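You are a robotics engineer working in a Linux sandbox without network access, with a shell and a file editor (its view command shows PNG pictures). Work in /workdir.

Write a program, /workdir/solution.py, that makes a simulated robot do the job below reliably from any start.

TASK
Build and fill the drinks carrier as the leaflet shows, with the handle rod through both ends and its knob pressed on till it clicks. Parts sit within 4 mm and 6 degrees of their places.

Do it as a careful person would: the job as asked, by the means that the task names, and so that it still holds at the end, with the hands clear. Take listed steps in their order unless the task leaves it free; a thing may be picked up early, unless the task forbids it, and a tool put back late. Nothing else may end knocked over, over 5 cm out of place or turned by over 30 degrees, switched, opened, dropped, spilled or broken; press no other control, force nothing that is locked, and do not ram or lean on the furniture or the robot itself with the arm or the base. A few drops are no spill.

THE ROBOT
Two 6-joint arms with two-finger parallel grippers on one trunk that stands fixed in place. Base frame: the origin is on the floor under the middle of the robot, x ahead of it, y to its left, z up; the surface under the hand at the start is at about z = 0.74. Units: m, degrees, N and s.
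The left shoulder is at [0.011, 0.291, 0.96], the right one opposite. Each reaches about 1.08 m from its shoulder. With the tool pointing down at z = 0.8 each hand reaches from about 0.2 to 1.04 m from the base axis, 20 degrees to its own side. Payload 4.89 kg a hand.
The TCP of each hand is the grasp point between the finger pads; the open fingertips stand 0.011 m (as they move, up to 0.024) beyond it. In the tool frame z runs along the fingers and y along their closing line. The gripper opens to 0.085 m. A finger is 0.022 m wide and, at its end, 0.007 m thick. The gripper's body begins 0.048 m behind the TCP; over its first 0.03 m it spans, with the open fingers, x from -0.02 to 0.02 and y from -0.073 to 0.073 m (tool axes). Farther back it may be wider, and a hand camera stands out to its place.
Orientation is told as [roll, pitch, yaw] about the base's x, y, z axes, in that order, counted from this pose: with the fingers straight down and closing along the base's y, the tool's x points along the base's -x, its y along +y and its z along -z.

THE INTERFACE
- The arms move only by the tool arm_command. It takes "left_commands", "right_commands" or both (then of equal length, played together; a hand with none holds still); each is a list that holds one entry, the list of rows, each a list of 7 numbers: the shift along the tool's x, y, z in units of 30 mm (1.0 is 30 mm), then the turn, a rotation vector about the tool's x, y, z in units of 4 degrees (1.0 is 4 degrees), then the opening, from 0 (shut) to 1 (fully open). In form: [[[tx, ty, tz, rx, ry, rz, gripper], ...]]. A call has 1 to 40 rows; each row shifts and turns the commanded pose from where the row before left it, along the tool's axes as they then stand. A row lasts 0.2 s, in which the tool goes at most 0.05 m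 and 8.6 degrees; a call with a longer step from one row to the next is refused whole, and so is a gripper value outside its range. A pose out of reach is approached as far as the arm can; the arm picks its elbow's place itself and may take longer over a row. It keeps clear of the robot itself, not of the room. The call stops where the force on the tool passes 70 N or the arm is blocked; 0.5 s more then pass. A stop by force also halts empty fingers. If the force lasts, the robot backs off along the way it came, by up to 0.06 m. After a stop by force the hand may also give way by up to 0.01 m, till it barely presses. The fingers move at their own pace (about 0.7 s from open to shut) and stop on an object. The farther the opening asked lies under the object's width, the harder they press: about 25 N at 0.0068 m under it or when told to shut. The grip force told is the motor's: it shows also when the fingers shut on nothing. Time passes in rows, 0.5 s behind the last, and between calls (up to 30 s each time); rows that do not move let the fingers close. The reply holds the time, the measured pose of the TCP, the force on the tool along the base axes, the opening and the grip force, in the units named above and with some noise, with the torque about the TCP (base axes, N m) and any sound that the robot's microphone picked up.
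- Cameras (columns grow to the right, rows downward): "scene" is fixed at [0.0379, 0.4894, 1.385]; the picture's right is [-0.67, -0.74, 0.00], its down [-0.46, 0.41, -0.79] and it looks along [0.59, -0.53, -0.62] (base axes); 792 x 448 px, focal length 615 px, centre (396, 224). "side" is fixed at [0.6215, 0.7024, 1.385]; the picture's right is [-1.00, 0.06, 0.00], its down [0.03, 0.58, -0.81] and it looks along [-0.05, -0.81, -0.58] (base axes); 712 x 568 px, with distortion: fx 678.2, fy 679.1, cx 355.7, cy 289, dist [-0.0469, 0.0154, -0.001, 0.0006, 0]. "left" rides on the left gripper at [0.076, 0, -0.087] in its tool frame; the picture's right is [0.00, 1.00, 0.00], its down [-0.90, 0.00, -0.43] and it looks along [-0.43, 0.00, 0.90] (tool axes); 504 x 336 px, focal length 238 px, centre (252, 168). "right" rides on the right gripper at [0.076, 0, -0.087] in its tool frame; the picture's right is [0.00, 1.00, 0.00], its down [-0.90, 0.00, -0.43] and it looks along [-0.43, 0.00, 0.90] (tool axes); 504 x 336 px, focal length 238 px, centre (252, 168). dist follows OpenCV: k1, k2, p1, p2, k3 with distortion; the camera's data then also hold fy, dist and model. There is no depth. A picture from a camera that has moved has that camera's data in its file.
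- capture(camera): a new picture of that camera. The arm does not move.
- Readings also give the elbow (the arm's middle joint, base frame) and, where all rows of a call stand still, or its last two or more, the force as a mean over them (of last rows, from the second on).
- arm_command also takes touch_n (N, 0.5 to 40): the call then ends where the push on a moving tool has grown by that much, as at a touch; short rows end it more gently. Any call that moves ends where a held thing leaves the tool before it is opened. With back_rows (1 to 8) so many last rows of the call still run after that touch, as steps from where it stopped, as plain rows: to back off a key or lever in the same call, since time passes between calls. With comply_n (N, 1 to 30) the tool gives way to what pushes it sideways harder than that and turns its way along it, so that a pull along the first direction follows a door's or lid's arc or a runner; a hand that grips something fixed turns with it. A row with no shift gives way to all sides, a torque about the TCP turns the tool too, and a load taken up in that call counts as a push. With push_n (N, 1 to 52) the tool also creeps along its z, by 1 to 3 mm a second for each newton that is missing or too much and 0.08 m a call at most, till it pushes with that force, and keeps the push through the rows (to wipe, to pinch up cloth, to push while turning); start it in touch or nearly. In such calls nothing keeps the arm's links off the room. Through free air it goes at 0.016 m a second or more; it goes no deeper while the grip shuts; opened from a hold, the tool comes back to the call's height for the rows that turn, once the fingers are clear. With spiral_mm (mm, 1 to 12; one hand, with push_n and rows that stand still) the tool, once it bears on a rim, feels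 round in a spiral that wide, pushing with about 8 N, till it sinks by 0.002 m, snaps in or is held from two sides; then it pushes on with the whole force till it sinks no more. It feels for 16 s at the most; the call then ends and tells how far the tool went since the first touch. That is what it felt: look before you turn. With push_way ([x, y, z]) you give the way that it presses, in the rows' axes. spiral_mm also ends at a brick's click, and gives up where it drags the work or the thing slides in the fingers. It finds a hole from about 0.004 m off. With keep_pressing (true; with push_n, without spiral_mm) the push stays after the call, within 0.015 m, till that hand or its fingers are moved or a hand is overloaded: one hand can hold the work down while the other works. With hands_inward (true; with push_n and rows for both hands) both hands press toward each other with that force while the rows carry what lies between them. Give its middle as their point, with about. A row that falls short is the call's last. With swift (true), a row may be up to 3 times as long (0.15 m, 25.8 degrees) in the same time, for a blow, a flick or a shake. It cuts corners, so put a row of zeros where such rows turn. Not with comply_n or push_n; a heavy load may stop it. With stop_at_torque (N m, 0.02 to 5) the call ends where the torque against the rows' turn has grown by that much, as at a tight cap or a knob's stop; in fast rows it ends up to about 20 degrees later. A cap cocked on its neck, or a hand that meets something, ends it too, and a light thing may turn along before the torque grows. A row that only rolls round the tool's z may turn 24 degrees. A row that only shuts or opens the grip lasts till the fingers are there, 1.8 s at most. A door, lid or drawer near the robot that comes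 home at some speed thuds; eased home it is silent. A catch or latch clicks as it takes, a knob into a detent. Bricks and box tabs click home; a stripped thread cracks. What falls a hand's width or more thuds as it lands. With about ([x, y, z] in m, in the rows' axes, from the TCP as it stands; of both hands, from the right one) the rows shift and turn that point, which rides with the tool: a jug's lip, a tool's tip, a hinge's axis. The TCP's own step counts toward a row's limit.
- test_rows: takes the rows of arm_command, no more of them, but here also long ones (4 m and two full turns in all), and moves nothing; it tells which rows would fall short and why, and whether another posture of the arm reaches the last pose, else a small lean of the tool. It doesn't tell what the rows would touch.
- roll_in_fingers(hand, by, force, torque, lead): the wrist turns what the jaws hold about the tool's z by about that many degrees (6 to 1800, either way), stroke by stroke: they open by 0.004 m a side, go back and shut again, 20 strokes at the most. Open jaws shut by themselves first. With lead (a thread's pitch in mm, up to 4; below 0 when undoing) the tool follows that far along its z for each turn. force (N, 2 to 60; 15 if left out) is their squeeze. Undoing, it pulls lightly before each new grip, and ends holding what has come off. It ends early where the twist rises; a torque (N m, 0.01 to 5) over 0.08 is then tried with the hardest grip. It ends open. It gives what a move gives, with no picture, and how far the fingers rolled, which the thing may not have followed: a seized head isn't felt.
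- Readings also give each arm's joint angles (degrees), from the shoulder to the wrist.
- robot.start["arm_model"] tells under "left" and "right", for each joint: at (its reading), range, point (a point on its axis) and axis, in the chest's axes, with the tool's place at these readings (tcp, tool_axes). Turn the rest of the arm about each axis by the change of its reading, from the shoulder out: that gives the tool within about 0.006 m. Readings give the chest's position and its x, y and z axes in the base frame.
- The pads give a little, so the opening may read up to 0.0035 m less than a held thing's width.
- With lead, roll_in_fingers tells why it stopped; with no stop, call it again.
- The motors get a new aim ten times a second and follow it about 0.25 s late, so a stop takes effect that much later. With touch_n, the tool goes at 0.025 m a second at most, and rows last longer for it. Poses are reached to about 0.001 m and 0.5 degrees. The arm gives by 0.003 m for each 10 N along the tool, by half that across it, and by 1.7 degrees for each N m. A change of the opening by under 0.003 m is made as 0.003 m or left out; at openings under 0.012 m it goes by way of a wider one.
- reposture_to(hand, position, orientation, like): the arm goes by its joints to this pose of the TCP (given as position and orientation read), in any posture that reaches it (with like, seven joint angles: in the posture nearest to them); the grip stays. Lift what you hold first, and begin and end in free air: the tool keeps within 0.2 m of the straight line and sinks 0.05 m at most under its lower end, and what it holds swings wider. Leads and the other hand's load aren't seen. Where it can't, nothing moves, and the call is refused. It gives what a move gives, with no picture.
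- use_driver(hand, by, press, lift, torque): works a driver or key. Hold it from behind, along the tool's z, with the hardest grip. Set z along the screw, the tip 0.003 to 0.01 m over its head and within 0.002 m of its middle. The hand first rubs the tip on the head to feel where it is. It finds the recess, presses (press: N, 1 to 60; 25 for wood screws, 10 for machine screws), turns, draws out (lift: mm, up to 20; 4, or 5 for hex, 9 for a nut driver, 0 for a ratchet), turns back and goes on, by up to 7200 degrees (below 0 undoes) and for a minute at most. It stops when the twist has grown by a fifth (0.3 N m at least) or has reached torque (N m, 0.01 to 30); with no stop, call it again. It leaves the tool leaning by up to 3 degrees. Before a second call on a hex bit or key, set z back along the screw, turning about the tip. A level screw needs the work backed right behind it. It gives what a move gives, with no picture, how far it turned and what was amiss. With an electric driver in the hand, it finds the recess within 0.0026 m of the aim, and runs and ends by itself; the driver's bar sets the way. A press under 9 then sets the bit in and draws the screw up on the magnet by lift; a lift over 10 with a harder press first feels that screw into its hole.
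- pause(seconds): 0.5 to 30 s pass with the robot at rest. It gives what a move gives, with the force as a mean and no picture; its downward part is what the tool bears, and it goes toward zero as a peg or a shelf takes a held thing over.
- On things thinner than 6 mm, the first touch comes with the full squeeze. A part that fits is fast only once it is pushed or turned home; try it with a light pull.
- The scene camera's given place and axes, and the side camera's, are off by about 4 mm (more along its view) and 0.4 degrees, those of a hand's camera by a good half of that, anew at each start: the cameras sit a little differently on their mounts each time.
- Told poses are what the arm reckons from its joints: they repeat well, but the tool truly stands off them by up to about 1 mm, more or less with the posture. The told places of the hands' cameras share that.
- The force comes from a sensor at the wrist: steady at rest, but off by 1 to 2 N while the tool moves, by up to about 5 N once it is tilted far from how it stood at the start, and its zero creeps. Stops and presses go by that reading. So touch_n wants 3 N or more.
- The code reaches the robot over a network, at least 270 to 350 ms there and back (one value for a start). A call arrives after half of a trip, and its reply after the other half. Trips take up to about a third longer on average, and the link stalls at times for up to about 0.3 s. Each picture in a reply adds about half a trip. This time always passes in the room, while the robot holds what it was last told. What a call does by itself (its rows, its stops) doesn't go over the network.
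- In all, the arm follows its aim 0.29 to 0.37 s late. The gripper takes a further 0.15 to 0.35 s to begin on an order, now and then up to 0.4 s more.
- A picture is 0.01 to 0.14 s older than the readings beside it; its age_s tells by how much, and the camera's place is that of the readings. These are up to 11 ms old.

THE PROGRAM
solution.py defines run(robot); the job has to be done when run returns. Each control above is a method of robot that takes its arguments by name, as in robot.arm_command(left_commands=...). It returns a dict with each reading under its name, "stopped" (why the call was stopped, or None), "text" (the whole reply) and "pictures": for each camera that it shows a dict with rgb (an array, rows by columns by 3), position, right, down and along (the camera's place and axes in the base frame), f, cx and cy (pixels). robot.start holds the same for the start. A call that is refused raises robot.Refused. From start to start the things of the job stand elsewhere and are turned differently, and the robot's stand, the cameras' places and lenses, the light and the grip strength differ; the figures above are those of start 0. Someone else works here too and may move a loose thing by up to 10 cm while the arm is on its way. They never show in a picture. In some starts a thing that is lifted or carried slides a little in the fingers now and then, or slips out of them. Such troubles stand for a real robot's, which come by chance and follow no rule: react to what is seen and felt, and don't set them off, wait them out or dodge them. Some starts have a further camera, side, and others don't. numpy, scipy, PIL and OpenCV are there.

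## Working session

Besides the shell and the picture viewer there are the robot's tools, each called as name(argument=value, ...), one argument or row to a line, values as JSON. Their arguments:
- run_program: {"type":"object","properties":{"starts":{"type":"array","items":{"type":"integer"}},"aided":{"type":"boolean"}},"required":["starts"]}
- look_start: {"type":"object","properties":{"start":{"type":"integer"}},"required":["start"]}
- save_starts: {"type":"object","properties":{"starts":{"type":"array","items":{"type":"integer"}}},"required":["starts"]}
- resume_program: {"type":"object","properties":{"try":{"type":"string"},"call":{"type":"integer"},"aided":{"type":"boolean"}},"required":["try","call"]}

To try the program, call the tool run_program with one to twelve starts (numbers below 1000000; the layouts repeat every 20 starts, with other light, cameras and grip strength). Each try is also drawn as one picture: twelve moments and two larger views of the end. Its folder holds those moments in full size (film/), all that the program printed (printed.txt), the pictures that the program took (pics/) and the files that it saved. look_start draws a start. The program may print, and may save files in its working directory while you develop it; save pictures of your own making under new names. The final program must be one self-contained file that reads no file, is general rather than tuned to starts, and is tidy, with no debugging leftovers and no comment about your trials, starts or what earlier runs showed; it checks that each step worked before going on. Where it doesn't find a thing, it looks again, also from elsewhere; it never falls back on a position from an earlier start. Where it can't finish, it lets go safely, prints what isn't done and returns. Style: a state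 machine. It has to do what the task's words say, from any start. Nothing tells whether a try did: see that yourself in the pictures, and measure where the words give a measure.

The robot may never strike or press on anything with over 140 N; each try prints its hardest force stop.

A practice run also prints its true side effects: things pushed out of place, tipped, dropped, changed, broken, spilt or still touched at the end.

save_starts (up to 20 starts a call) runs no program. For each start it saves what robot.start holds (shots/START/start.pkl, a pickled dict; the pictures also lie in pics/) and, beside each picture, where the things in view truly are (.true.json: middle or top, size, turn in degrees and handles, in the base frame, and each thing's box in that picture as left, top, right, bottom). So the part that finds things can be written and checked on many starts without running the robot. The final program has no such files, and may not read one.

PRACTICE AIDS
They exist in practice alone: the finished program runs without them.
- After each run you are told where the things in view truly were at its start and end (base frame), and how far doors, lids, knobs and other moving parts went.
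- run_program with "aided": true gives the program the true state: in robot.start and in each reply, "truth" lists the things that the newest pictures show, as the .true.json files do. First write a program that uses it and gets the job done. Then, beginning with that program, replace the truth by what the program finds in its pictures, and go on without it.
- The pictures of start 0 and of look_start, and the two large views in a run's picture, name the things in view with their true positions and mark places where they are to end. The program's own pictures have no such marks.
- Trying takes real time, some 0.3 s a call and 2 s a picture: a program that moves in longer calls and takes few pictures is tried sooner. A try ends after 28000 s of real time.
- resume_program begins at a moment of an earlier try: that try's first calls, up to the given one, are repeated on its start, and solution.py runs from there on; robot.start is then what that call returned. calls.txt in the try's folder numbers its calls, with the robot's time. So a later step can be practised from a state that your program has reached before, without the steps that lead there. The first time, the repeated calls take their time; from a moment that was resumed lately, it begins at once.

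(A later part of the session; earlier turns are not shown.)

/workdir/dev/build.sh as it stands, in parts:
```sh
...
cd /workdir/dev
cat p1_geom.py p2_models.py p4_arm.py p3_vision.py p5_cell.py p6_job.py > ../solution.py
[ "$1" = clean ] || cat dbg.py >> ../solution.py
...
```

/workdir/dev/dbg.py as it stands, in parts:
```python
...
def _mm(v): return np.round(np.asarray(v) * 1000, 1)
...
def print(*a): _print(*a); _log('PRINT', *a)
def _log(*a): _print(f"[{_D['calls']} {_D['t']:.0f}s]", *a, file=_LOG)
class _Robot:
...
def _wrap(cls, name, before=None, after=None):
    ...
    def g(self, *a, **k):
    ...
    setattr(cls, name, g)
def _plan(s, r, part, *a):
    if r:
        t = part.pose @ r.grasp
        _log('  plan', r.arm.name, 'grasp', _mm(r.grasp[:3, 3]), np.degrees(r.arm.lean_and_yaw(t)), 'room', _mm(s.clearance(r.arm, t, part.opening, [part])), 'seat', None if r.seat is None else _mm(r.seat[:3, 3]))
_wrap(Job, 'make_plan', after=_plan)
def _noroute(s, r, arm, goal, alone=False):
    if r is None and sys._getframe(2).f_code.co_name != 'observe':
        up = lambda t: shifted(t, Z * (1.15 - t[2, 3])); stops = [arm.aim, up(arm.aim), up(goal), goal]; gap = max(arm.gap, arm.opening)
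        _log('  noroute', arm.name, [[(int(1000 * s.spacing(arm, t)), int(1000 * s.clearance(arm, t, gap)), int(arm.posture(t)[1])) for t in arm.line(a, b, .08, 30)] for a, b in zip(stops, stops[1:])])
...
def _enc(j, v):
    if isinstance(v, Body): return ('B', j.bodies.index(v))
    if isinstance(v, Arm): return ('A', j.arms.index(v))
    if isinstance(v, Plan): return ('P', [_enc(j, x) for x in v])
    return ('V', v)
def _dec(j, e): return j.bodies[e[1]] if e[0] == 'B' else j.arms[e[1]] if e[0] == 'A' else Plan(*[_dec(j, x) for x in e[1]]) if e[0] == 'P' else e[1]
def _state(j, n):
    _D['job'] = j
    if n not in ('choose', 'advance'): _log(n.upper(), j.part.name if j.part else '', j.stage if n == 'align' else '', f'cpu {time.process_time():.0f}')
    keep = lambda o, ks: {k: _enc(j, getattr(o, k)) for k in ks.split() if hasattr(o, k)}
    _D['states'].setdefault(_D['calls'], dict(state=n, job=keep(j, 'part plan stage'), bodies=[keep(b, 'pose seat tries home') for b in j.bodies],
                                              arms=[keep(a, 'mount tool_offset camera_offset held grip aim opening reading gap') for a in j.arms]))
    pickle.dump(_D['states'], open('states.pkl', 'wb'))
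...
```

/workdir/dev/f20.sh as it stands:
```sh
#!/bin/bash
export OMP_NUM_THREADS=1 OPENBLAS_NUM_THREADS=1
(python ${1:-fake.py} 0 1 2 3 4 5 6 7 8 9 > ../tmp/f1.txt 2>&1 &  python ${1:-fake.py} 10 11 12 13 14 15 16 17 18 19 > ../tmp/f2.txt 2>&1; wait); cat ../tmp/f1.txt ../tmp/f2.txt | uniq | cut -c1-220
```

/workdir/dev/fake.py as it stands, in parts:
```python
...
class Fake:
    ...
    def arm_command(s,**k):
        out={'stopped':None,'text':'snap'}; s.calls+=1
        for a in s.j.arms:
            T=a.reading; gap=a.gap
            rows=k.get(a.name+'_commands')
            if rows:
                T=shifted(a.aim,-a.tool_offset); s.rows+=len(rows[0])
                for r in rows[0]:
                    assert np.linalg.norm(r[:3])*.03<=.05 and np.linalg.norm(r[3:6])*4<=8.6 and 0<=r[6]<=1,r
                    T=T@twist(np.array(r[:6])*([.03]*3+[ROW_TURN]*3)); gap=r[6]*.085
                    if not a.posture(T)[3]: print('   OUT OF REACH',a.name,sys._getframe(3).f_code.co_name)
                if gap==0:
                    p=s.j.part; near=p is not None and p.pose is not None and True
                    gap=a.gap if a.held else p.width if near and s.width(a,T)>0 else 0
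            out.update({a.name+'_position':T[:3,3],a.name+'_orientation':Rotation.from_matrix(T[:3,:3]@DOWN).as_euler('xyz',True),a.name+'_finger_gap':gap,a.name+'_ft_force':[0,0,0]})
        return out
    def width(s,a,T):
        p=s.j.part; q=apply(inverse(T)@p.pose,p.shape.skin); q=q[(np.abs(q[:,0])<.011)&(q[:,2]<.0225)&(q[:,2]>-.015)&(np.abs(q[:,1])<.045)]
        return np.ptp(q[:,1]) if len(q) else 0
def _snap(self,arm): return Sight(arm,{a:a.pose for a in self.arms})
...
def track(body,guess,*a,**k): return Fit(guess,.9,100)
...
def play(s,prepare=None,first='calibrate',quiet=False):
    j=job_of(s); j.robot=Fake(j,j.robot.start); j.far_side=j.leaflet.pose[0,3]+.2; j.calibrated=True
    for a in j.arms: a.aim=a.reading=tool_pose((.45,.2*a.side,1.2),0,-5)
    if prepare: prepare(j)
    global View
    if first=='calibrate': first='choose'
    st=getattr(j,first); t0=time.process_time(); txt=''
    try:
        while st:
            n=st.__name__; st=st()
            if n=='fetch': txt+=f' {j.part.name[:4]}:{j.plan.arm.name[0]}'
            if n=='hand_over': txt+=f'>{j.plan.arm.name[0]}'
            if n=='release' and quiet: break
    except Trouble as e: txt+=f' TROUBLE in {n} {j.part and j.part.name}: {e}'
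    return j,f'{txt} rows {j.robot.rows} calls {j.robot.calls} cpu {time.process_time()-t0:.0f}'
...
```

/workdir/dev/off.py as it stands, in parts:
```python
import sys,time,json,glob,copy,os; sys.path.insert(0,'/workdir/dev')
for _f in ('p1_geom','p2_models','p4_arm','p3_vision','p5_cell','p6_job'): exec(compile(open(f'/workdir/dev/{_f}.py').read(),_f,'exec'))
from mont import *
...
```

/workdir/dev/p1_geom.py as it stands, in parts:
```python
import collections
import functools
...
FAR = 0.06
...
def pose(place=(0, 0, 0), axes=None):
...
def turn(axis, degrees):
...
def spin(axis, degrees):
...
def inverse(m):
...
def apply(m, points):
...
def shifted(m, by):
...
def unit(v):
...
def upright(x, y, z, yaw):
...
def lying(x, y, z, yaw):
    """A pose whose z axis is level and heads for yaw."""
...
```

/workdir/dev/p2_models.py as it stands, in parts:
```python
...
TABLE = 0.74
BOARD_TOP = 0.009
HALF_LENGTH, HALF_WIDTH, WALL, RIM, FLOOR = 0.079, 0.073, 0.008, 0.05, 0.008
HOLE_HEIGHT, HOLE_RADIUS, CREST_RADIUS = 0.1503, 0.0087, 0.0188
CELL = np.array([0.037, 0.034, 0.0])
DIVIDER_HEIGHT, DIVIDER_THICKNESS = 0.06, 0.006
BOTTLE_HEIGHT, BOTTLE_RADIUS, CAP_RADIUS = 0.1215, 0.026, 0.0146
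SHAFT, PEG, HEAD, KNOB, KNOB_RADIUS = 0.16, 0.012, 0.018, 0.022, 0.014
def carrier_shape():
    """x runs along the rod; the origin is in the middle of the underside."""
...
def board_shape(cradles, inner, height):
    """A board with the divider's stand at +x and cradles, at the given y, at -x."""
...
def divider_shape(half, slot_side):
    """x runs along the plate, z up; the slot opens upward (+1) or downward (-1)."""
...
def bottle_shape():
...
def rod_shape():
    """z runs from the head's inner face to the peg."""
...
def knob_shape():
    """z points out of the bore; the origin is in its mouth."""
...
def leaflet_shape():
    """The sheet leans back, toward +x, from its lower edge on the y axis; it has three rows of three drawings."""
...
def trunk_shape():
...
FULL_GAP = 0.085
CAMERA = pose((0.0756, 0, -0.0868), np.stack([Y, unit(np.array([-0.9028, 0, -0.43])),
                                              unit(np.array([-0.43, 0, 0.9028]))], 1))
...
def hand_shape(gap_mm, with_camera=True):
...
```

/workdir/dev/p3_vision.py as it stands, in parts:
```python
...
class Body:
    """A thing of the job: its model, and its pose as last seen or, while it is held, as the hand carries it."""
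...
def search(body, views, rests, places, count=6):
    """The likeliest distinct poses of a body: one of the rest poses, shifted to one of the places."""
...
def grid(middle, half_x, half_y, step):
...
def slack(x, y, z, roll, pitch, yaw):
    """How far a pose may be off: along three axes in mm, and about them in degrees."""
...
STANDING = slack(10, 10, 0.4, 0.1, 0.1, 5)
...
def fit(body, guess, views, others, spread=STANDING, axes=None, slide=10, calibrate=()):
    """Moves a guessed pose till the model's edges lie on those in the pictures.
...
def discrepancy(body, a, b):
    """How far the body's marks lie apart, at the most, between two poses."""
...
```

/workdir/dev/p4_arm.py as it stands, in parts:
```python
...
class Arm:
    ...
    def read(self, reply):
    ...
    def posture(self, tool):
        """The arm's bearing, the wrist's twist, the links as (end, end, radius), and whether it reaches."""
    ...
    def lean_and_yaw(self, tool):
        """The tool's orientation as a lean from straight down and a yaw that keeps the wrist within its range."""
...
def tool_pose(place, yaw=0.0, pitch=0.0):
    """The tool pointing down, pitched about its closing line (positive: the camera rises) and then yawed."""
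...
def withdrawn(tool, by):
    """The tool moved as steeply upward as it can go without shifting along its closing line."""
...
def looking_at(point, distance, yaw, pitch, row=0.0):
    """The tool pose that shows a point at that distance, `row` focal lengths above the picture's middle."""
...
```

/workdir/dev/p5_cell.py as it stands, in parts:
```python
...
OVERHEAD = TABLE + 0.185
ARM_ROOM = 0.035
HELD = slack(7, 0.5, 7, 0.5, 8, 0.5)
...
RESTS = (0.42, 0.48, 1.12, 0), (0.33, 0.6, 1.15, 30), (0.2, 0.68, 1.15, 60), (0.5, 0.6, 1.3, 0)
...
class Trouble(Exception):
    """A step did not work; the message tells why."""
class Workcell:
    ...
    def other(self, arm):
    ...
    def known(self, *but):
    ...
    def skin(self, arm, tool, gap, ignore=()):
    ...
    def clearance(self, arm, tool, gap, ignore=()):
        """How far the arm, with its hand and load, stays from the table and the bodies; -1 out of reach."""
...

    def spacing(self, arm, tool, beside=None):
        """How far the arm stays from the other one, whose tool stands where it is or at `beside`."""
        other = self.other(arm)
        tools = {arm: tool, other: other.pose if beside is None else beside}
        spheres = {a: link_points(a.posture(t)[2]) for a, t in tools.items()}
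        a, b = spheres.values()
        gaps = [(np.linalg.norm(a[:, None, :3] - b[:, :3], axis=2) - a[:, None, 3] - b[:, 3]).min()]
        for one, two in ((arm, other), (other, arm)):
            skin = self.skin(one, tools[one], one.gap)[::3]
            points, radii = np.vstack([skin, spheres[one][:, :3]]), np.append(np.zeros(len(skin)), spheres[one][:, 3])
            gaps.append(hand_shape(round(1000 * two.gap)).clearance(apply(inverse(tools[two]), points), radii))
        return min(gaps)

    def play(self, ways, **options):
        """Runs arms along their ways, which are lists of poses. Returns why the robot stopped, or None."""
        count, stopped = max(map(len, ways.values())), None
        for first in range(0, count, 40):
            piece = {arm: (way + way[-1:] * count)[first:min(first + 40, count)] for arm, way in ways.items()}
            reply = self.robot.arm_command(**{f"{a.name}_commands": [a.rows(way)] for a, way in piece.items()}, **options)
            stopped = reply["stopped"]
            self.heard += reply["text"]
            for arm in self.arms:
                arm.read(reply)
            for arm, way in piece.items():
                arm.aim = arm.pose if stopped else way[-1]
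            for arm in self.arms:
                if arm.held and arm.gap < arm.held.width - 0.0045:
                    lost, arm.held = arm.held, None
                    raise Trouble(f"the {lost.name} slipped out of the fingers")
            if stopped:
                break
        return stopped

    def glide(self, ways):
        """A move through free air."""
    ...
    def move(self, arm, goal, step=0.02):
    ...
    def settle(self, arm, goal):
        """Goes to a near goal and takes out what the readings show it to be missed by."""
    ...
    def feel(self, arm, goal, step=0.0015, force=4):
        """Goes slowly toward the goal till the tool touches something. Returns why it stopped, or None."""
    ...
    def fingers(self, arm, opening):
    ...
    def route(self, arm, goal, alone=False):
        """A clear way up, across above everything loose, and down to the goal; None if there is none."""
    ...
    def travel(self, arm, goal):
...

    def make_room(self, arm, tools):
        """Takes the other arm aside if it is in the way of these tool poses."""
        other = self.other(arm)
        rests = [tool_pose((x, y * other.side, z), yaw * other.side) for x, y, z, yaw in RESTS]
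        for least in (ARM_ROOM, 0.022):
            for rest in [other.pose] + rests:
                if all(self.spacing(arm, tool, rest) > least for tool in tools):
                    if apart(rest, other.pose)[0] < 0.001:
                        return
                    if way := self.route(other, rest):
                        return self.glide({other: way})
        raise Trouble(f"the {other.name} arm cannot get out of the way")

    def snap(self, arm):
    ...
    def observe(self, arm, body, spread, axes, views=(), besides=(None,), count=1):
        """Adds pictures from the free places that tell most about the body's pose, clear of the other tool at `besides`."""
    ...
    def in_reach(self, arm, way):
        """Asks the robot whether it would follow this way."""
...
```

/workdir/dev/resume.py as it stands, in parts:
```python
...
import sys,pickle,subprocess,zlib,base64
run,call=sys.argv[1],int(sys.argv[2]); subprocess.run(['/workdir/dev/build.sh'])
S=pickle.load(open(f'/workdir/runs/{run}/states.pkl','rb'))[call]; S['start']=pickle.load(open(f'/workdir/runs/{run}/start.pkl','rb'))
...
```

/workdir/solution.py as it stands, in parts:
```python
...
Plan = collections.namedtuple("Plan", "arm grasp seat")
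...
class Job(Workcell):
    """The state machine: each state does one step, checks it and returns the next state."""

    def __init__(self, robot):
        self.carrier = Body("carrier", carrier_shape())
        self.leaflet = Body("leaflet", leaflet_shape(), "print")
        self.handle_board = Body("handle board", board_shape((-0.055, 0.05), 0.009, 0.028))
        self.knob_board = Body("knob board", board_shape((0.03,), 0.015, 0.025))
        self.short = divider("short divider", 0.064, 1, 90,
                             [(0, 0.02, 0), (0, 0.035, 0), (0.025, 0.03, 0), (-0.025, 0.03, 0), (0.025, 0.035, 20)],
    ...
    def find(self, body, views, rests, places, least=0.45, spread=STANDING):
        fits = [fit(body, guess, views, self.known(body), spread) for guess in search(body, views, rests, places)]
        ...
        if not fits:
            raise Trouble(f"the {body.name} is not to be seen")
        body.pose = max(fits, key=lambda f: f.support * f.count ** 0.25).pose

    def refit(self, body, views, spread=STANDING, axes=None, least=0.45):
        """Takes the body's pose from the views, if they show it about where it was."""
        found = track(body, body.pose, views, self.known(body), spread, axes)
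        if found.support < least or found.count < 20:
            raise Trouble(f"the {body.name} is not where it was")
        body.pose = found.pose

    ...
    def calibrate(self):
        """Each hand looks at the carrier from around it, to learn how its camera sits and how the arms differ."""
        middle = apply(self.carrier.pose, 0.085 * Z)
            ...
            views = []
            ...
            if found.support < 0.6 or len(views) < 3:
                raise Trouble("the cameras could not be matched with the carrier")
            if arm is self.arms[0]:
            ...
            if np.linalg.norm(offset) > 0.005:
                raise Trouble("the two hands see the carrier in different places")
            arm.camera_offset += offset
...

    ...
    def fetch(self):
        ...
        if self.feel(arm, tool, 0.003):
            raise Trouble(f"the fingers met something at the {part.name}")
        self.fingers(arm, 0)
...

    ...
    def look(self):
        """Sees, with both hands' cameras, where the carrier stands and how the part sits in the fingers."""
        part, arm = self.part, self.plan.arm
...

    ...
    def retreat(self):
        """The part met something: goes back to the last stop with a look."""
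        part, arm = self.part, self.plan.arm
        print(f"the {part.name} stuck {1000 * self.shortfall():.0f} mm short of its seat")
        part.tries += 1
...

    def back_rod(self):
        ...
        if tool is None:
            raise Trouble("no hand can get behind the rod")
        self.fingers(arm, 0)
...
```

```bash
cd /workdir/dev; cp p6_job.py old_p6.py; cat > p6_job.py <<'E'


# ---------------------------------------------------------------- the parts, their grips and their places

Grip = collections.namedtuple("Grip", "tool width opening cost")
Stop = collections.namedtuple("Stop", "back yaw look")
SEATED = Stop(0, 0, False)
KNOB_ON_ROD = pose(SHAFT * Z, turn(X, 180))


class Part(Body):
    """A thing to be built in.

    turns: the poses in which it looks the same. holds: the grips that can seat it; rescues: further grips, for
    when it has fallen. seats: its possible poses in the carrier. stops: its way in, told as distances back from
    the seat along `way`.
    """

    def __init__(self, name, shape, colour, turns, holds, rescues, seats, way, stops):
        super().__init__(name, shape, colour)
        self.turns, self.holds, self.rescues = turns, holds, rescues
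        self.seats, self.way, self.stops = seats, way, stops
        self.seat = self.home = None
        self.tries = 0

    def before(self, seat, stop):
        return seat @ pose(-stop.back * self.way, turn(Z, stop.yaw))


def rolls(step):
    return [spin(Z, angle) for angle in range(0, 360, step)]


def across(along, above, yaw, pitch=0):
    """A tool pose that meets a part's z axis from the side."""
    return spin(Y, -90) @ tool_pose((along, 0, above), yaw, pitch)


def divider(name, half, slot_side, yaw, holds, stops):
    """holds: the tool's offset along the plate, its height and its pitch, the best first."""
    faces = DIVIDER_THICKNESS, 0.016
    holds = [Grip(tool_pose((-offset, 0, height), 0, pitch), *faces, 0.15 * i) for i, (offset, height, pitch) in enumerate(holds)]
    rescues = [Grip(spin(X, 90) @ tool_pose((x, 0, 0.0167 + 0.00012 * abs(pitch)), yaw, pitch), DIVIDER_HEIGHT, 0.069, 0.02 * abs(pitch))
               for x in (-0.05, -0.035, -0.02, 0.02, 0.035, 0.05) for yaw in (0, 180) for pitch in (0, -20, 20)]
    rescues += [Grip(spin(Y, side) @ tool_pose((x, 0, top), yaw, pitch), *faces, 0)
                for side, top, xs in ((0, 0.032, (-0.045, 0.045)), (180, 0.032, (-0.04, 0.04)), (90, half, (0,)), (-90, half, (0,)))
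                for x in xs for yaw in (0, 180) for pitch in (-40, 0, 40)]
    return Part(name, divider_shape(half, slot_side), "wood", rolls(180), holds, rescues,
                [upright(0, 0, FLOOR + DIVIDER_HEIGHT / 2, yaw)], -Z, stops)


def bottle(name, colour, diagonal):
    holds = [Grip(tool_pose((0, 0, BOTTLE_HEIGHT + 0.0015)), 2 * CAP_RADIUS, 0.046, 0)]
    rescues = [Grip(across(along, above, yaw, pitch), 2 * BOTTLE_RADIUS, 0.066, 0.01 * abs(pitch) + 20 * above)
               for along in (0.025, 0.05) for above in (0.002, 0.012) for yaw in (0, 180) for pitch in (0, -25, 25)]
    return Part(name, bottle_shape(), colour, rolls(30), holds, rescues,
                [pose(k * CELL * [1, diagonal, 0] + FLOOR * Z) for k in (-1, 1)], -Z,
                [Stop(0.18, 0, True), Stop(0.08, 0, True), Stop(0.012, 0, True)])


def rod_seats(offset):
    return [lying(-k * HALF_LENGTH, 0, HOLE_HEIGHT - 0.0005, 90 - 90 * k) @ offset for k in (-1, 1)]


def rod():
    holds = [Grip(across(-0.014, above, yaw, pitch), 2 * KNOB_RADIUS, 0.042, 0.001 * yaw + 30 * above + 0.005 * abs(pitch))
             for above in (0.006, 0.0125) for yaw in (0, 180) for pitch in (0, -18, 18)]
    rescues = [Grip(across(along, 0.0175, yaw, pitch), 0.016, 0.03, 0.01 * abs(pitch))
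               for along in (0.045, 0.08, 0.12) for yaw in (0, 180) for pitch in (0, -25, 25)]
    return Part("handle rod", rod_shape(), "wood", rolls(15), holds, rescues, rod_seats(np.eye(4)), Z,
                [Stop(SHAFT + PEG + 0.02, 0, True), Stop(0.034, 0, True)])


def knob():
    sides = 2 * KNOB_RADIUS, 0.042
    holds = [Grip(across(-0.0125, 0.019, yaw), *sides, 0.002 * yaw) for yaw in (0, 180)]
    rescues = [Grip(pose(-KNOB / 2 * Z) @ spin(X, end) @ tool_pose((0, 0, 0.018)), *sides, 0) for end in (0, 180)]
    return Part("end knob", knob_shape(), "wood", rolls(15), holds, rescues, rod_seats(KNOB_ON_ROD), Z,
                [Stop(PEG + 0.015, 0, True), Stop(0.006, 0, False)])


# ---------------------------------------------------------------- planning

Pick = collections.namedtuple("Pick", "arm grip")


class Planner(Workcell):
    """Knows the things of the job, and chooses arms, grips and seats for the parts."""

    def __init__(self, robot):
        self.carrier = Body("carrier", carrier_shape())
        self.leaflet = Body("leaflet", leaflet_shape(), "print")
        self.handle_board = Body("handle board", board_shape((-0.055, 0.05), 0.009, 0.028))
        self.knob_board = Body("knob board", board_shape((0.03,), 0.015, 0.025))
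        self.short = divider("short divider", 0.064, 1, 90,
                             [(0, 0.02, 0), (0, 0.035, 0), (0.025, 0.03, 0), (-0.025, 0.03, 0), (0.025, 0.035, 20)],
                             [Stop(0.18, 0, True), Stop(0.06, 0, True)])
        self.long = divider("long divider", 0.07, -1, 0,
                            [(0.036, 0.035, 20), (0.042, 0.035, 12), (0.041, 0.035, 26), (0.027, 0.035, 0)],
                            [Stop(0.18, 20, True), Stop(0.074, 20, True), Stop(0.07, 0, False)])
        self.bottles = [bottle("zobo bottle", "red", 1) for _ in "ab"] + [bottle("kunu bottle", "yellow", -1) for _ in "ab"]
        self.rod, self.knob = rod(), knob()
        self.parts = [self.short, self.long, *self.bottles, self.rod, self.knob]
        trunk = Body("trunk", trunk_shape())
        trunk.pose = np.eye(4)
        super().__init__(robot, [trunk, self.carrier, self.leaflet, self.handle_board, self.knob_board, *self.parts])

    def free_seats(self, part):
        if part is self.knob:
            return [self.rod.seat @ KNOB_ON_ROD]
        taken = [p.seat[:3, 3] for p in self.parts if p.seat is not None and p.name == part.name]
        return [s for s in part.seats if all(np.linalg.norm(s[:3, 3] - t) > 0.02 for t in taken)]

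    def awkwardness(self, arm, tool):
        lean = np.degrees(np.arccos(np.clip(-tool[2, 2], -1, 1)))
        twisted = abs(arm.posture(tool)[1]) if lean < 64 else 180
        if twisted > 165:
            return np.inf
        return 0.003 * lean + 0.0005 * twisted + 0.01 * max(0, twisted - 140) + 0.5 * (0.6 - arm.side * tool[1, 3])

    def tightness(self, arm, tools, gaps, part):
        """A cost that grows as the hand comes near to things at these tool poses."""
        room = FAR
        for tool, gap in itertools.product(tools, gaps):
            room = min(room, self.clearance(arm, tool, gap, [part]))
            if room <= 0:
                return np.inf
        if not any(all(self.spacing(arm, tool, rest) > 0.025 for tool in tools) for rest in self.rests(self.other(arm))):
            return np.inf
        return max(0, 1 - room / 0.007)

    def pick_cost(self, arm, part, grip):
        tool = part.pose @ grip.tool
        tools = [withdrawn(tool, up) for up in (0, 0.015, 0.03, 0.05)]
        tools += [shifted(tools[-1], Z * up) for up in np.linspace(0.03, max(0.03, OVERHEAD + 0.02 - tool[2, 3]), 3)]
        return self.tightness(arm, tools, (grip.opening, grip.width), part)

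    def seating(self, arm, part, grip):
        """The cost and the pose in the carrier of the best seat for a part held like this."""
        seats = [seat @ t for seat in self.free_seats(part) for t in part.turns]
        least, best = np.inf, None
        for cost, k in sorted((self.awkwardness(arm, self.carrier.pose @ seat @ grip.tool), k) for k, seat in enumerate(seats)):
            if cost >= least:
                break
            tools = [part.before(self.carrier.pose @ seats[k], stop) @ grip.tool for stop in [SEATED] + part.stops]
            cost += self.tightness(arm, tools, (grip.opening, grip.width), part)
            if part is self.knob and cost < least:
                cost += self.backing(self.other(arm), tools)[0]
            if cost < least:
                least, best = cost, seats[k]
        return least, best

    def backing(self, arm, beside):
        """The cost and the tool pose for shut fingers behind the rod's head, with the other tool at `beside`."""
        rod_pose = self.carrier.pose @ self.rod.seat
        tools = [rod_pose @ roll @ across(-HEAD - 0.011, 0.01, yaw) for roll in rolls(15) for yaw in (0, 180)]
        for cost, tool in sorted(((self.awkwardness(arm, tool), tool) for tool in tools), key=lambda c: c[0]):
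            ends = tool, shifted(tool, -0.025 * rod_pose[:3, 2])
            if cost < np.inf and all(self.clearance(arm, end, 0, [self.rod]) > 0.006 for end in ends) \
                    and min(self.spacing(arm, end, b) for end in ends for b in beside) > ARM_ROOM + 0.01:
                return cost, tool
        return np.inf, None

    def best_picks(self, part, arms, grips, later):
        """The picks that are possible, cheapest first; later(arm, i) is what grips[i] costs from there on."""
        later = functools.cache(later)
        queue = [(grip.cost + self.awkwardness(arm, part.pose @ t @ grip.tool), 0, k, i, j)
                 for k, arm in enumerate(arms) for i, grip in enumerate(grips) for j, t in enumerate(part.turns)]
        queue = sorted(entry for entry in queue if entry[0] < np.inf)
        while queue:
            cost, stage, k, i, j = queue.pop(0)
            grip = grips[i]._replace(tool=part.turns[j] @ grips[i].tool)
            if stage == 2:
                yield Pick(arms[k], grip)
                continue
            cost += later(arms[k], i) if stage else self.pick_cost(arms[k], part, grip)
            if cost < np.inf:
                bisect.insort(queue, (cost, stage + 1, k, i, j))

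    def plan_pick(self, part, arms):
        """A pick that can seat the part or, failing that, one from which the other hand can take it over."""
        direct = self.best_picks(part, arms, part.holds, lambda arm, i: self.seating(arm, part, part.holds[i])[0])
        relayed = (pick for pick in self.best_picks(part, arms, part.holds + part.rescues, lambda arm, i: 0)
                   if self.plan_meeting(part, pick))
        pick = next(itertools.chain(direct, relayed), None)
        if pick is None:
            raise Trouble(f"no grip suits the {part.name}")
        return pick

    def plan_meeting(self, part, given):
        """The other hand's pick, and the pose of the part in the air, for a hand-over; None if there is none."""
        giver, taker = given.arm, self.other(given.arm)
        for hold in sorted(part.holds, key=lambda grip: grip.cost):
            grips = [hold._replace(tool=t @ hold.tool) for t in part.turns]
            grips = [g for g in grips if -0.45 < g.tool[:3, 2] @ given.grip.tool[:3, 2] < 0.55 and hands_clear(given.grip, g)]
            if not grips or self.seating(taker, part, hold)[1] is None:
                continue
            options = []
            for grip, share in itertools.product(grips, (0.5, 0.38, 0.62)):
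                level = Rotation.align_vectors([-Z], [unit(share * grip.tool[:3, 2] + (1 - share) * given.grip.tool[:3, 2])])[0]
                for x, yaw in itertools.product((0.42, 0.5, 0.58), range(0, 360, 20)):
                    at = pose((x, 0, 1.04), turn(Z, yaw) @ level.as_matrix())
                    cost = self.awkwardness(giver, at @ given.grip.tool) + self.awkwardness(taker, at @ grip.tool)
                    options.append((cost + (at @ given.grip.tool)[1, 2] * giver.side + (at @ grip.tool)[1, 2] * taker.side, at, grip))
            for cost, at, grip in sorted(options, key=lambda option: option[0])[:80]:
                ours, theirs = ([at @ g.tool @ pose(-back * Z) for back in (0, 0.09)] for g in (given.grip, grip))
                if cost < np.inf and all(self.clearance(arm, tool, FULL_GAP, [part]) > 0.02
                                         for arm, tools in ((giver, ours), (taker, theirs)) for tool in tools) \
                        and all(self.spacing(giver, a, b, hands=False) > ARM_ROOM for a in ours for b in theirs):
                    return Pick(taker, grip), at
        return None


def hands_clear(first, second):
    """Whether a hand can come in along its axis to one grip while another keeps, opens and leaves the other."""
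    for one, two in ((first, second), (second, first)):
        still = hand_shape(round(1000 * one.width))
        for back, gap in ((0, two.width), (0, two.opening), (0.02, two.opening), (0.04, two.opening)):
            between = inverse(one.tool) @ two.tool @ pose(-back * Z)
            if still.clearance(apply(between, hand_shape(round(1000 * gap)).skin)) < 0.002:
                return False
    return True
E
cat > p7_states.py <<'E'


# ---------------------------------------------------------------- the job

class Job(Planner):
    """The state machine: each state does one step, checks it and returns the next state."""

    def __init__(self, robot):
        super().__init__(robot)
        self.part = self.arm = self.hold = self.seat = None
        self.stage = self.troubles = 0
        self.calibrated = False

    # -------- finding things

    def find(self, body, views, rests, places, least=0.45, spread=STANDING):
        fits = [fit(body, guess, views, self.known(body), spread) for guess in search(body, views, rests, places)]
        taken = [b.pose[:3, 3] for b in self.known(body) if b.name == body.name]
        fits = [f for f in fits if f.support > least and all(np.linalg.norm(f.pose[:3, 3] - p) > 0.03 for p in taken)]
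        if not fits:
            raise Trouble(f"the {body.name} is not to be seen")
        body.pose = max(fits, key=lambda f: f.support * f.count ** 0.25).pose

    def refit(self, body, views, spread=STANDING, axes=None, least=0.5):
        """Takes the body's pose from the views, if they show it about where it was."""
        found = track(body, body.pose, views, self.known(body), spread, axes)
        if found.support < least or found.count < 20:
            raise Trouble(f"the {body.name} is not where it was")
        body.pose = found.pose

    def refit_carrier(self, views):
        self.refit(self.carrier, views)
        for part in self.parts:
            if part.seat is not None:
                part.pose = self.carrier.pose @ part.seat

    def refit_held(self, views):
        self.refit(self.part, views, HELD, self.arm.pose)
        self.arm.grip = inverse(self.arm.pose) @ self.part.pose
        self.hold = self.hold._replace(tool=inverse(self.arm.grip))

    # -------- the held part and its way in

    def aim_for(self, stop):
        return self.part.before(self.carrier.pose @ self.seat, stop) @ self.hold.tool

    def shortfall(self):
        return -apply(inverse(self.carrier.pose @ self.seat), self.part.pose[:3, 3]) @ self.part.way

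    def take(self, pick):
        """Shuts the fingers on the part, and checks that they hold it."""
        arm, grip = pick
        self.fingers(arm, 0)
        if not -0.004 < arm.gap - grip.width < 0.0025:
            raise Trouble(f"the fingers missed the {self.part.name}")
        self.arm, self.hold = pick
        arm.held, arm.grip = self.part, inverse(grip.tool)

    # -------- states

    def survey(self):
        views = []
        for x, y, pitch in ((0.52, 0.22, 25), (0.45, 0.2, -5)):
            for arm in self.arms:
                self.fingers(arm, FULL_GAP)
                self.travel(arm, tool_pose((x, y * arm.side, 1.2), 0, pitch))
            views += [self.snap(arm) for arm in self.arms]
        level = [upright(0, 0, TABLE, yaw) for yaw in range(-30, 31, 3)]
        self.find(self.handle_board, views, level, grid((0.5, 0.25), 0.22, 0.24, 0.008))
        self.find(self.knob_board, views, level, grid((0.5, -0.25), 0.22, 0.24, 0.008))
        self.find(self.carrier, views, [upright(0, 0, TABLE, yaw) for yaw in range(0, 180, 6)], grid((0.5, 0), 0.22, 0.25, 0.008))
        self.find(self.leaflet, views, level, grid((0.7, 0.15), 0.2, 0.35, 0.008))
        self.far_side = self.leaflet.pose[0, 3] + 0.2
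        homes = {self.short: self.knob_board.pose @ upright(0.11, 0, BOARD_TOP + DIVIDER_HEIGHT / 2, 90),
                 self.long: self.handle_board.pose @ upright(0.11, 0, BOARD_TOP + DIVIDER_HEIGHT / 2, 90),
                 self.rod: self.handle_board.pose @ lying(-0.1, 0.078, 0.031, -90),
                 self.knob: self.knob_board.pose @ lying(-0.1, 0.041, 0.031, 90)}
        for part in self.parts:
            part.pose = homes.get(part) if part.seat is None else self.carrier.pose @ part.seat
        for part in self.bottles:
            if part.seat is None:
                self.find(part, views, [pose((0, 0, TABLE + BOARD_TOP))], grid((0.5, 0), 0.3, 0.58, 0.005))
        return self.choose if self.calibrated else self.calibrate

    def calibrate(self):
        """Each hand looks at the carrier from around it, to learn how its camera sits and how the arms differ."""
        middle = apply(self.carrier.pose, 0.085 * Z)
        for arm in self.arms:
            tools = [looking_at(middle, distance, yaw * arm.side, pitch, 0.15)
                     for yaw, pitch, distance in ((-110, 20, 0.26), (-20, -8, 0.27), (70, 20, 0.26), (0, 12, 0.34))]
            self.make_room(arm, tools)
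            views = []
            for tool in tools:
                way = self.route(arm, tool)
                if way and self.in_reach(arm, way):
                    self.glide({arm: way})
                    views.append(self.snap(arm))
            others = self.known(self.carrier)
            found = fit(self.carrier, self.carrier.pose, views, others, slide=14, calibrate=[arm])
            found = fit(self.carrier, found.pose, views, others, slack(10, 10, 1, 0.1, 0.1, 5), slide=0, calibrate=[arm])
            if found.support < 0.65 or len(views) < 3:
                raise Trouble("the cameras could not be matched with the carrier")
            if arm is self.arms[0]:
                self.carrier.pose = shifted(found.pose, Z * (TABLE - found.pose[2, 3]))
            offset = (self.carrier.pose - found.pose)[:3, 3]
            if np.linalg.norm(offset) > 0.005:
                raise Trouble("the two hands see the carrier in different places")
            arm.camera_offset += offset
            arm.tool_offset += offset + np.mean([(v.told - v.tool @ CAMERA)[:3, 3] for v in views], axis=0)
            arm.aim = arm.pose
        self.calibrated = True
        return self.choose

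    def choose(self):
        self.part = next((part for part in self.parts if part.seat is None), None)
        return self.fetch if self.part else self.finish

    def fetch(self):
        part = self.part
        arm, grip = self.plan_pick(part, self.arms)
        tool = part.pose @ grip.tool
        above = shifted(withdrawn(tool, 0.05), Z * max(0.03, OVERHEAD - 0.02 - tool[2, 3]))
        self.fingers(arm, FULL_GAP)
        self.make_room(arm, [tool, above])
        self.travel(arm, above)
        views = [self.snap(arm)]
        self.refit(part, views)
        pick = _, grip = self.plan_pick(part, [arm])
        self.fingers(arm, grip.opening)
        self.travel(arm, withdrawn(part.pose @ grip.tool, 0.04))
        self.refit(part, views + [self.snap(arm)])
        tool = part.pose @ grip.tool
        self.settle(arm, withdrawn(tool, 0.035))
        if self.feel(arm, tool, 0.003):
            raise Trouble(f"the fingers met something at the {part.name}")
        self.take(pick)
        self.move(arm, withdrawn(tool, 0.04), 0.008)
        return self.carry

    def hand_over(self):
        part, giver, given = self.part, self.arm, self.hold
        meeting = self.plan_meeting(part, Pick(giver, given))
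        if meeting is None:
            raise Trouble(f"the {part.name} is held so that it can be neither seated nor handed over")
        (taker, grip), at = meeting
        self.travel(giver, at @ given.tool)
        self.fingers(taker, FULL_GAP)
        self.travel(taker, at @ grip.tool @ pose(-0.09 * Z))
        self.refit_held([self.snap(giver), self.snap(taker)])
        self.fingers(taker, grip.opening)
        self.settle(taker, part.pose @ grip.tool @ pose(-0.045 * Z))
        if self.feel(taker, part.pose @ grip.tool, 0.003):
            raise Trouble(f"the fingers met something while taking over the {part.name}")
        self.take(Pick(taker, grip))
        giver.held = None
        self.fingers(giver, given.opening)
        self.move(giver, giver.aim @ pose(-0.09 * Z), 0.01)
        self.fingers(giver, FULL_GAP)
        return self.carry

    def carry(self):
        self.seat = self.seating(self.arm, self.part, self.hold)[1]
        if self.seat is None:
            return self.hand_over
        tools = [self.aim_for(stop) for stop in self.part.stops + [SEATED]]
        self.make_room(self.arm, tools)
        self.travel(self.arm, tools[0])
        self.stage = 0
        return self.align

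    def look(self):
        """Sees, with both hands' cameras, where the carrier stands and how the part sits in the fingers."""
        part, arm = self.part, self.arm
        besides = [arm.pose, self.aim_for(part.stops[0]), self.aim_for(SEATED)]
        views = self.observe(self.other(arm), part, HELD, arm.pose, [self.snap(arm)], besides)
        self.refit_carrier(views)
        self.refit_held(views)

    def align(self):
        part, arm = self.part, self.arm
        stop = part.stops[self.stage]
        for _ in range(3):
            if stop.look:
                self.look()
            self.make_room(arm, [self.aim_for(s) for s in part.stops + [SEATED]])
            miss = discrepancy(part, part.pose, self.aim_for(stop) @ arm.grip)
            self.settle(arm, self.aim_for(stop))
            if miss < 0.004:
                break
        if stop is not part.stops[-1]:
            return self.advance
        return self.back_rod if part is self.knob else self.insert

    def advance(self):
        if self.feel(self.arm, self.aim_for(self.part.stops[self.stage + 1]), 0.004):
            return self.retreat
        self.stage += 1
        return self.align

    def insert(self):
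        part = self.part
        self.feel(self.arm, self.aim_for(Stop(0 if part is self.rod else -0.002, 0, False)), 0.002)
        return self.release if self.shortfall() < (0.003 if part is self.rod else 0.02) else self.retreat

    def retreat(self):
        """The part met something: goes back to the last stop with a look."""
        part, arm = self.part, self.arm
        print(f"the {part.name} stuck {1000 * self.shortfall():.0f} mm short of its seat")
        part.tries += 1
        if part.tries > 3:
            return None
        self.move(arm, self.aim_for(part.stops[self.stage]), 0.004)
        while not part.stops[self.stage].look:
            self.stage -= 1
            self.move(arm, self.aim_for(part.stops[self.stage]), 0.004)
        return self.align

    def back_rod(self):
        arm = self.other(self.arm)
        tool = self.backing(arm, [self.arm.pose, self.aim_for(SEATED)])[1]
        if tool is None:
            raise Trouble("no hand can get behind the rod")
        self.fingers(arm, 0)
        away = shifted(tool, -0.015 * self.rod.pose[:3, 2])
        self.travel(arm, away)
        self.settle(arm, away)
        self.feel(arm, tool, 0.001)
        return self.press

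    def press(self):
        arm = self.arm
        backer, axis = self.other(arm), self.rod.pose[:3, 2]
        self.feel(arm, self.aim_for(SEATED), 0.001)
        self.heard = ""
        for _ in range(16):
            if "snap" in self.heard or arm.force @ axis > 35:
                break
            self.play({arm: [shifted(arm.aim, -0.001 * axis)] * 3, backer: [shifted(backer.aim, 0.0005 * axis)] * 3})
        self.play({a: [shifted(a.pose, k * 0.001 * axis)] * 2 for a, k in ((arm, 1), (backer, -1))})
        self.move(backer, shifted(backer.aim, -0.015 * axis))
        return self.release

    def release(self):
        part, arm = self.part, self.arm
        arm.held = None
        self.fingers(arm, self.hold.opening)
        self.move(arm, shifted(arm.pose, Z * max(0.08, OVERHEAD + 0.04 - arm.pose[2, 3])), 0.015)
        self.fingers(arm, FULL_GAP)
        part.seat = self.seat
        views = [self.snap(arm)]
        self.refit_carrier(views)
        self.refit(part, views, slack(2, 2, 1, 1, 1, 2))
        return self.choose

    def recover(self):
        self.troubles += 1
        if self.troubles > 2 or any(arm.held for arm in self.arms):
            return None
        for arm in self.arms:
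            if arm.pose[2, 3] < 1:
                self.fingers(arm, max(arm.gap, self.hold.opening if self.hold else 0))
                self.move(arm, shifted(arm.pose, Z * (1 - arm.pose[2, 3])))
        return self.survey

    def finish(self):
        for arm in sorted(self.arms, key=lambda a: -a.pose[2, 3]):
            self.travel(arm, self.rests(arm)[0])
        return None


def run(robot):
    job = Job(robot)
    state = job.survey
    while state:
        try:
            state = state()
        except Trouble as trouble:
            print(trouble)
            state = None if state == job.recover else job.recover
E
python - <<'E'
import re
def sub(f,a,b):
    s=open(f).read(); assert s.count(a)==1,(f,a,s.count(a)); open(f,'w').write(s.replace(a,b))
sub('p1_geom.py','import collections','import bisect\nimport collections')
sub('build.sh','p6_job.py','p6_job.py p7_states.py')
for f in ('base.py','off.py'): sub(f,"'p6_job')","'p6_job','p7_states')")
sub('p5_cell.py','''    def spacing(self, arm, tool, beside=None):
        """How far the arm stays from the other one, whose tool stands where it is or at `beside`."""''','''    def spacing(self, arm, tool, beside=None, hands=True):
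        """How far the arm stays from the other one, whose tool stands where it is or at `beside`."""''')
sub('p5_cell.py',"skin = self.skin(one, tools[one], one.gap)[::3]","skin = self.skin(one, tools[one], one.gap)[::3] if hands else np.zeros((0, 3))")
sub('p5_cell.py',"if arm.held and arm.gap < arm.held.width - 0.0045:","if arm.held and arm.gap < 0.0015:")
sub('p5_cell.py','''        rests = [tool_pose((x, y * other.side, z), yaw * other.side) for x, y, z, yaw in RESTS]
''','')
sub('p5_cell.py',"for rest in [other.pose] + rests:","for rest in [other.pose] + self.rests(other):")
sub('p5_cell.py','''    def make_room(''','''    def rests(self, arm):
        """Places out of the way, the nearest first."""
        return [tool_pose((x, y * arm.side, z), yaw * arm.side) for x, y, z, yaw in RESTS]

    def make_room(''')
s=open('dbg.py').read()
a=s.index('def _plan('); b=s.index('def _noroute')
s=s[:a]+'''def _plan(s, r, part, *a):
    if r:
        t = part.pose @ r.grip.tool
        _log('  plan', r.arm.name, 'grasp', _mm(r.grip.tool[:3, 3]), np.degrees(r.arm.lean_and_yaw(t)), 'room', _mm(s.clearance(r.arm, t, r.grip.opening, [part])))
_wrap(Job, 'plan_pick', after=_plan)
'''+s[b:]
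s=s.replace("if isinstance(v, Plan): return ('P', [_enc(j, x) for x in v])","if isinstance(v, Grip): return ('P', [_enc(j, x) for x in v])").replace("else Plan(*","else Grip(*").replace("'part plan stage'","'part arm hold seat stage calibrated far_side troubles'")
open('dbg.py','w').write(s)
s=open('fake.py').read()
s=s.replace("j.plan.arm.name","j.arm.name").replace("gap=a.gap if a.held else p.width if near and s.width(a,T)>0 else 0","gap=a.gap if a.held else s.width(a,T) if near else 0")
s=s.replace("        return np.ptp(q[:,1]) if len(q) else 0","        fr=sys._getframe(4); w=fr.f_locals['grip'].width if fr.f_code.co_name=='take' else 0\n        return w if len(q) else 0")
open('fake.py','w').write(s)
E
./f20.sh
```

```text
0  shor:r long:l zobo:l zobo:l kunu:r kunu:r hand:l end :r rows 1446 calls 161 cpu 30
1  shor:r long:l zobo:l zobo:l kunu:r kunu:r hand:l end :r rows 1314 calls 154 cpu 29
2  shor:r long:l zobo:l zobo:l kunu:r kunu:r hand:l TROUBLE in fetch end knob: no grip suits the end knob rows 1307 calls 135 cpu 22
3  shor:r long:l zobo:l zobo:l kunu:r kunu:r hand:l end :r rows 1383 calls 159 cpu 33
4  shor:r long:l zobo:l zobo:l kunu:r kunu:r hand:l end :l rows 1488 calls 164 cpu 31
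5  shor:r long:l zobo:l zobo:l kunu:r kunu:r hand:l end :r rows 1474 calls 159 cpu 31
6  shor:r long:l zobo:l zobo:l kunu:r kunu:r hand:l end :r rows 1343 calls 158 cpu 32
7  shor:r long:l zobo:l zobo:l kunu:r kunu:r hand:l end :r rows 1417 calls 159 cpu 31
8  shor:r long:l zobo:l zobo:l kunu:r kunu:r hand:l end :r rows 1470 calls 163 cpu 32
9  shor:r long:l zobo:l zobo:l kunu:r kunu:r hand:l end :r rows 1476 calls 163 cpu 33
10  shor:r long:l zobo:l zobo:l kunu:r kunu:r hand:l end :r rows 1333 calls 157 cpu 29
11  shor:l long:l zobo:l zobo:l kunu:r kunu:r hand:l end :r rows 1387 calls 159 cpu 30
12  shor:l long:l zobo:l zobo:l kunu:l kunu:r hand:l end :r rows 1423 calls 159 cpu 31
13  shor:r long:l zobo:l zobo:l kunu:r kunu:r hand:l end :r rows 1355 calls 157 cpu 32
14  shor:r long:l zobo:l zobo:l kunu:l kunu:r hand:l end :r rows 1463 calls 161 cpu 32
15  shor:r long:l zobo:l zobo:l kunu:r kunu:r hand:l end :r rows 1524 calls 161 cpu 30
16  shor:r long:l zobo:l zobo:l kunu:r kunu:r hand:l end :r rows 1444 calls 158 cpu 30
17  shor:r long:l zobo:l zobo:l kunu:r kunu:r hand:l end :r rows 1460 calls 163 cpu 30
18  shor:r long:l zobo:l zobo:l kunu:r kunu:r hand:l TROUBLE in fetch end knob: no grip suits the end knob rows 1248 calls 138 cpu 29
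19  shor:r long:l zobo:l zobo:l kunu:r kunu:r hand:l end :r rows 1473 calls 164 cpu 37
```

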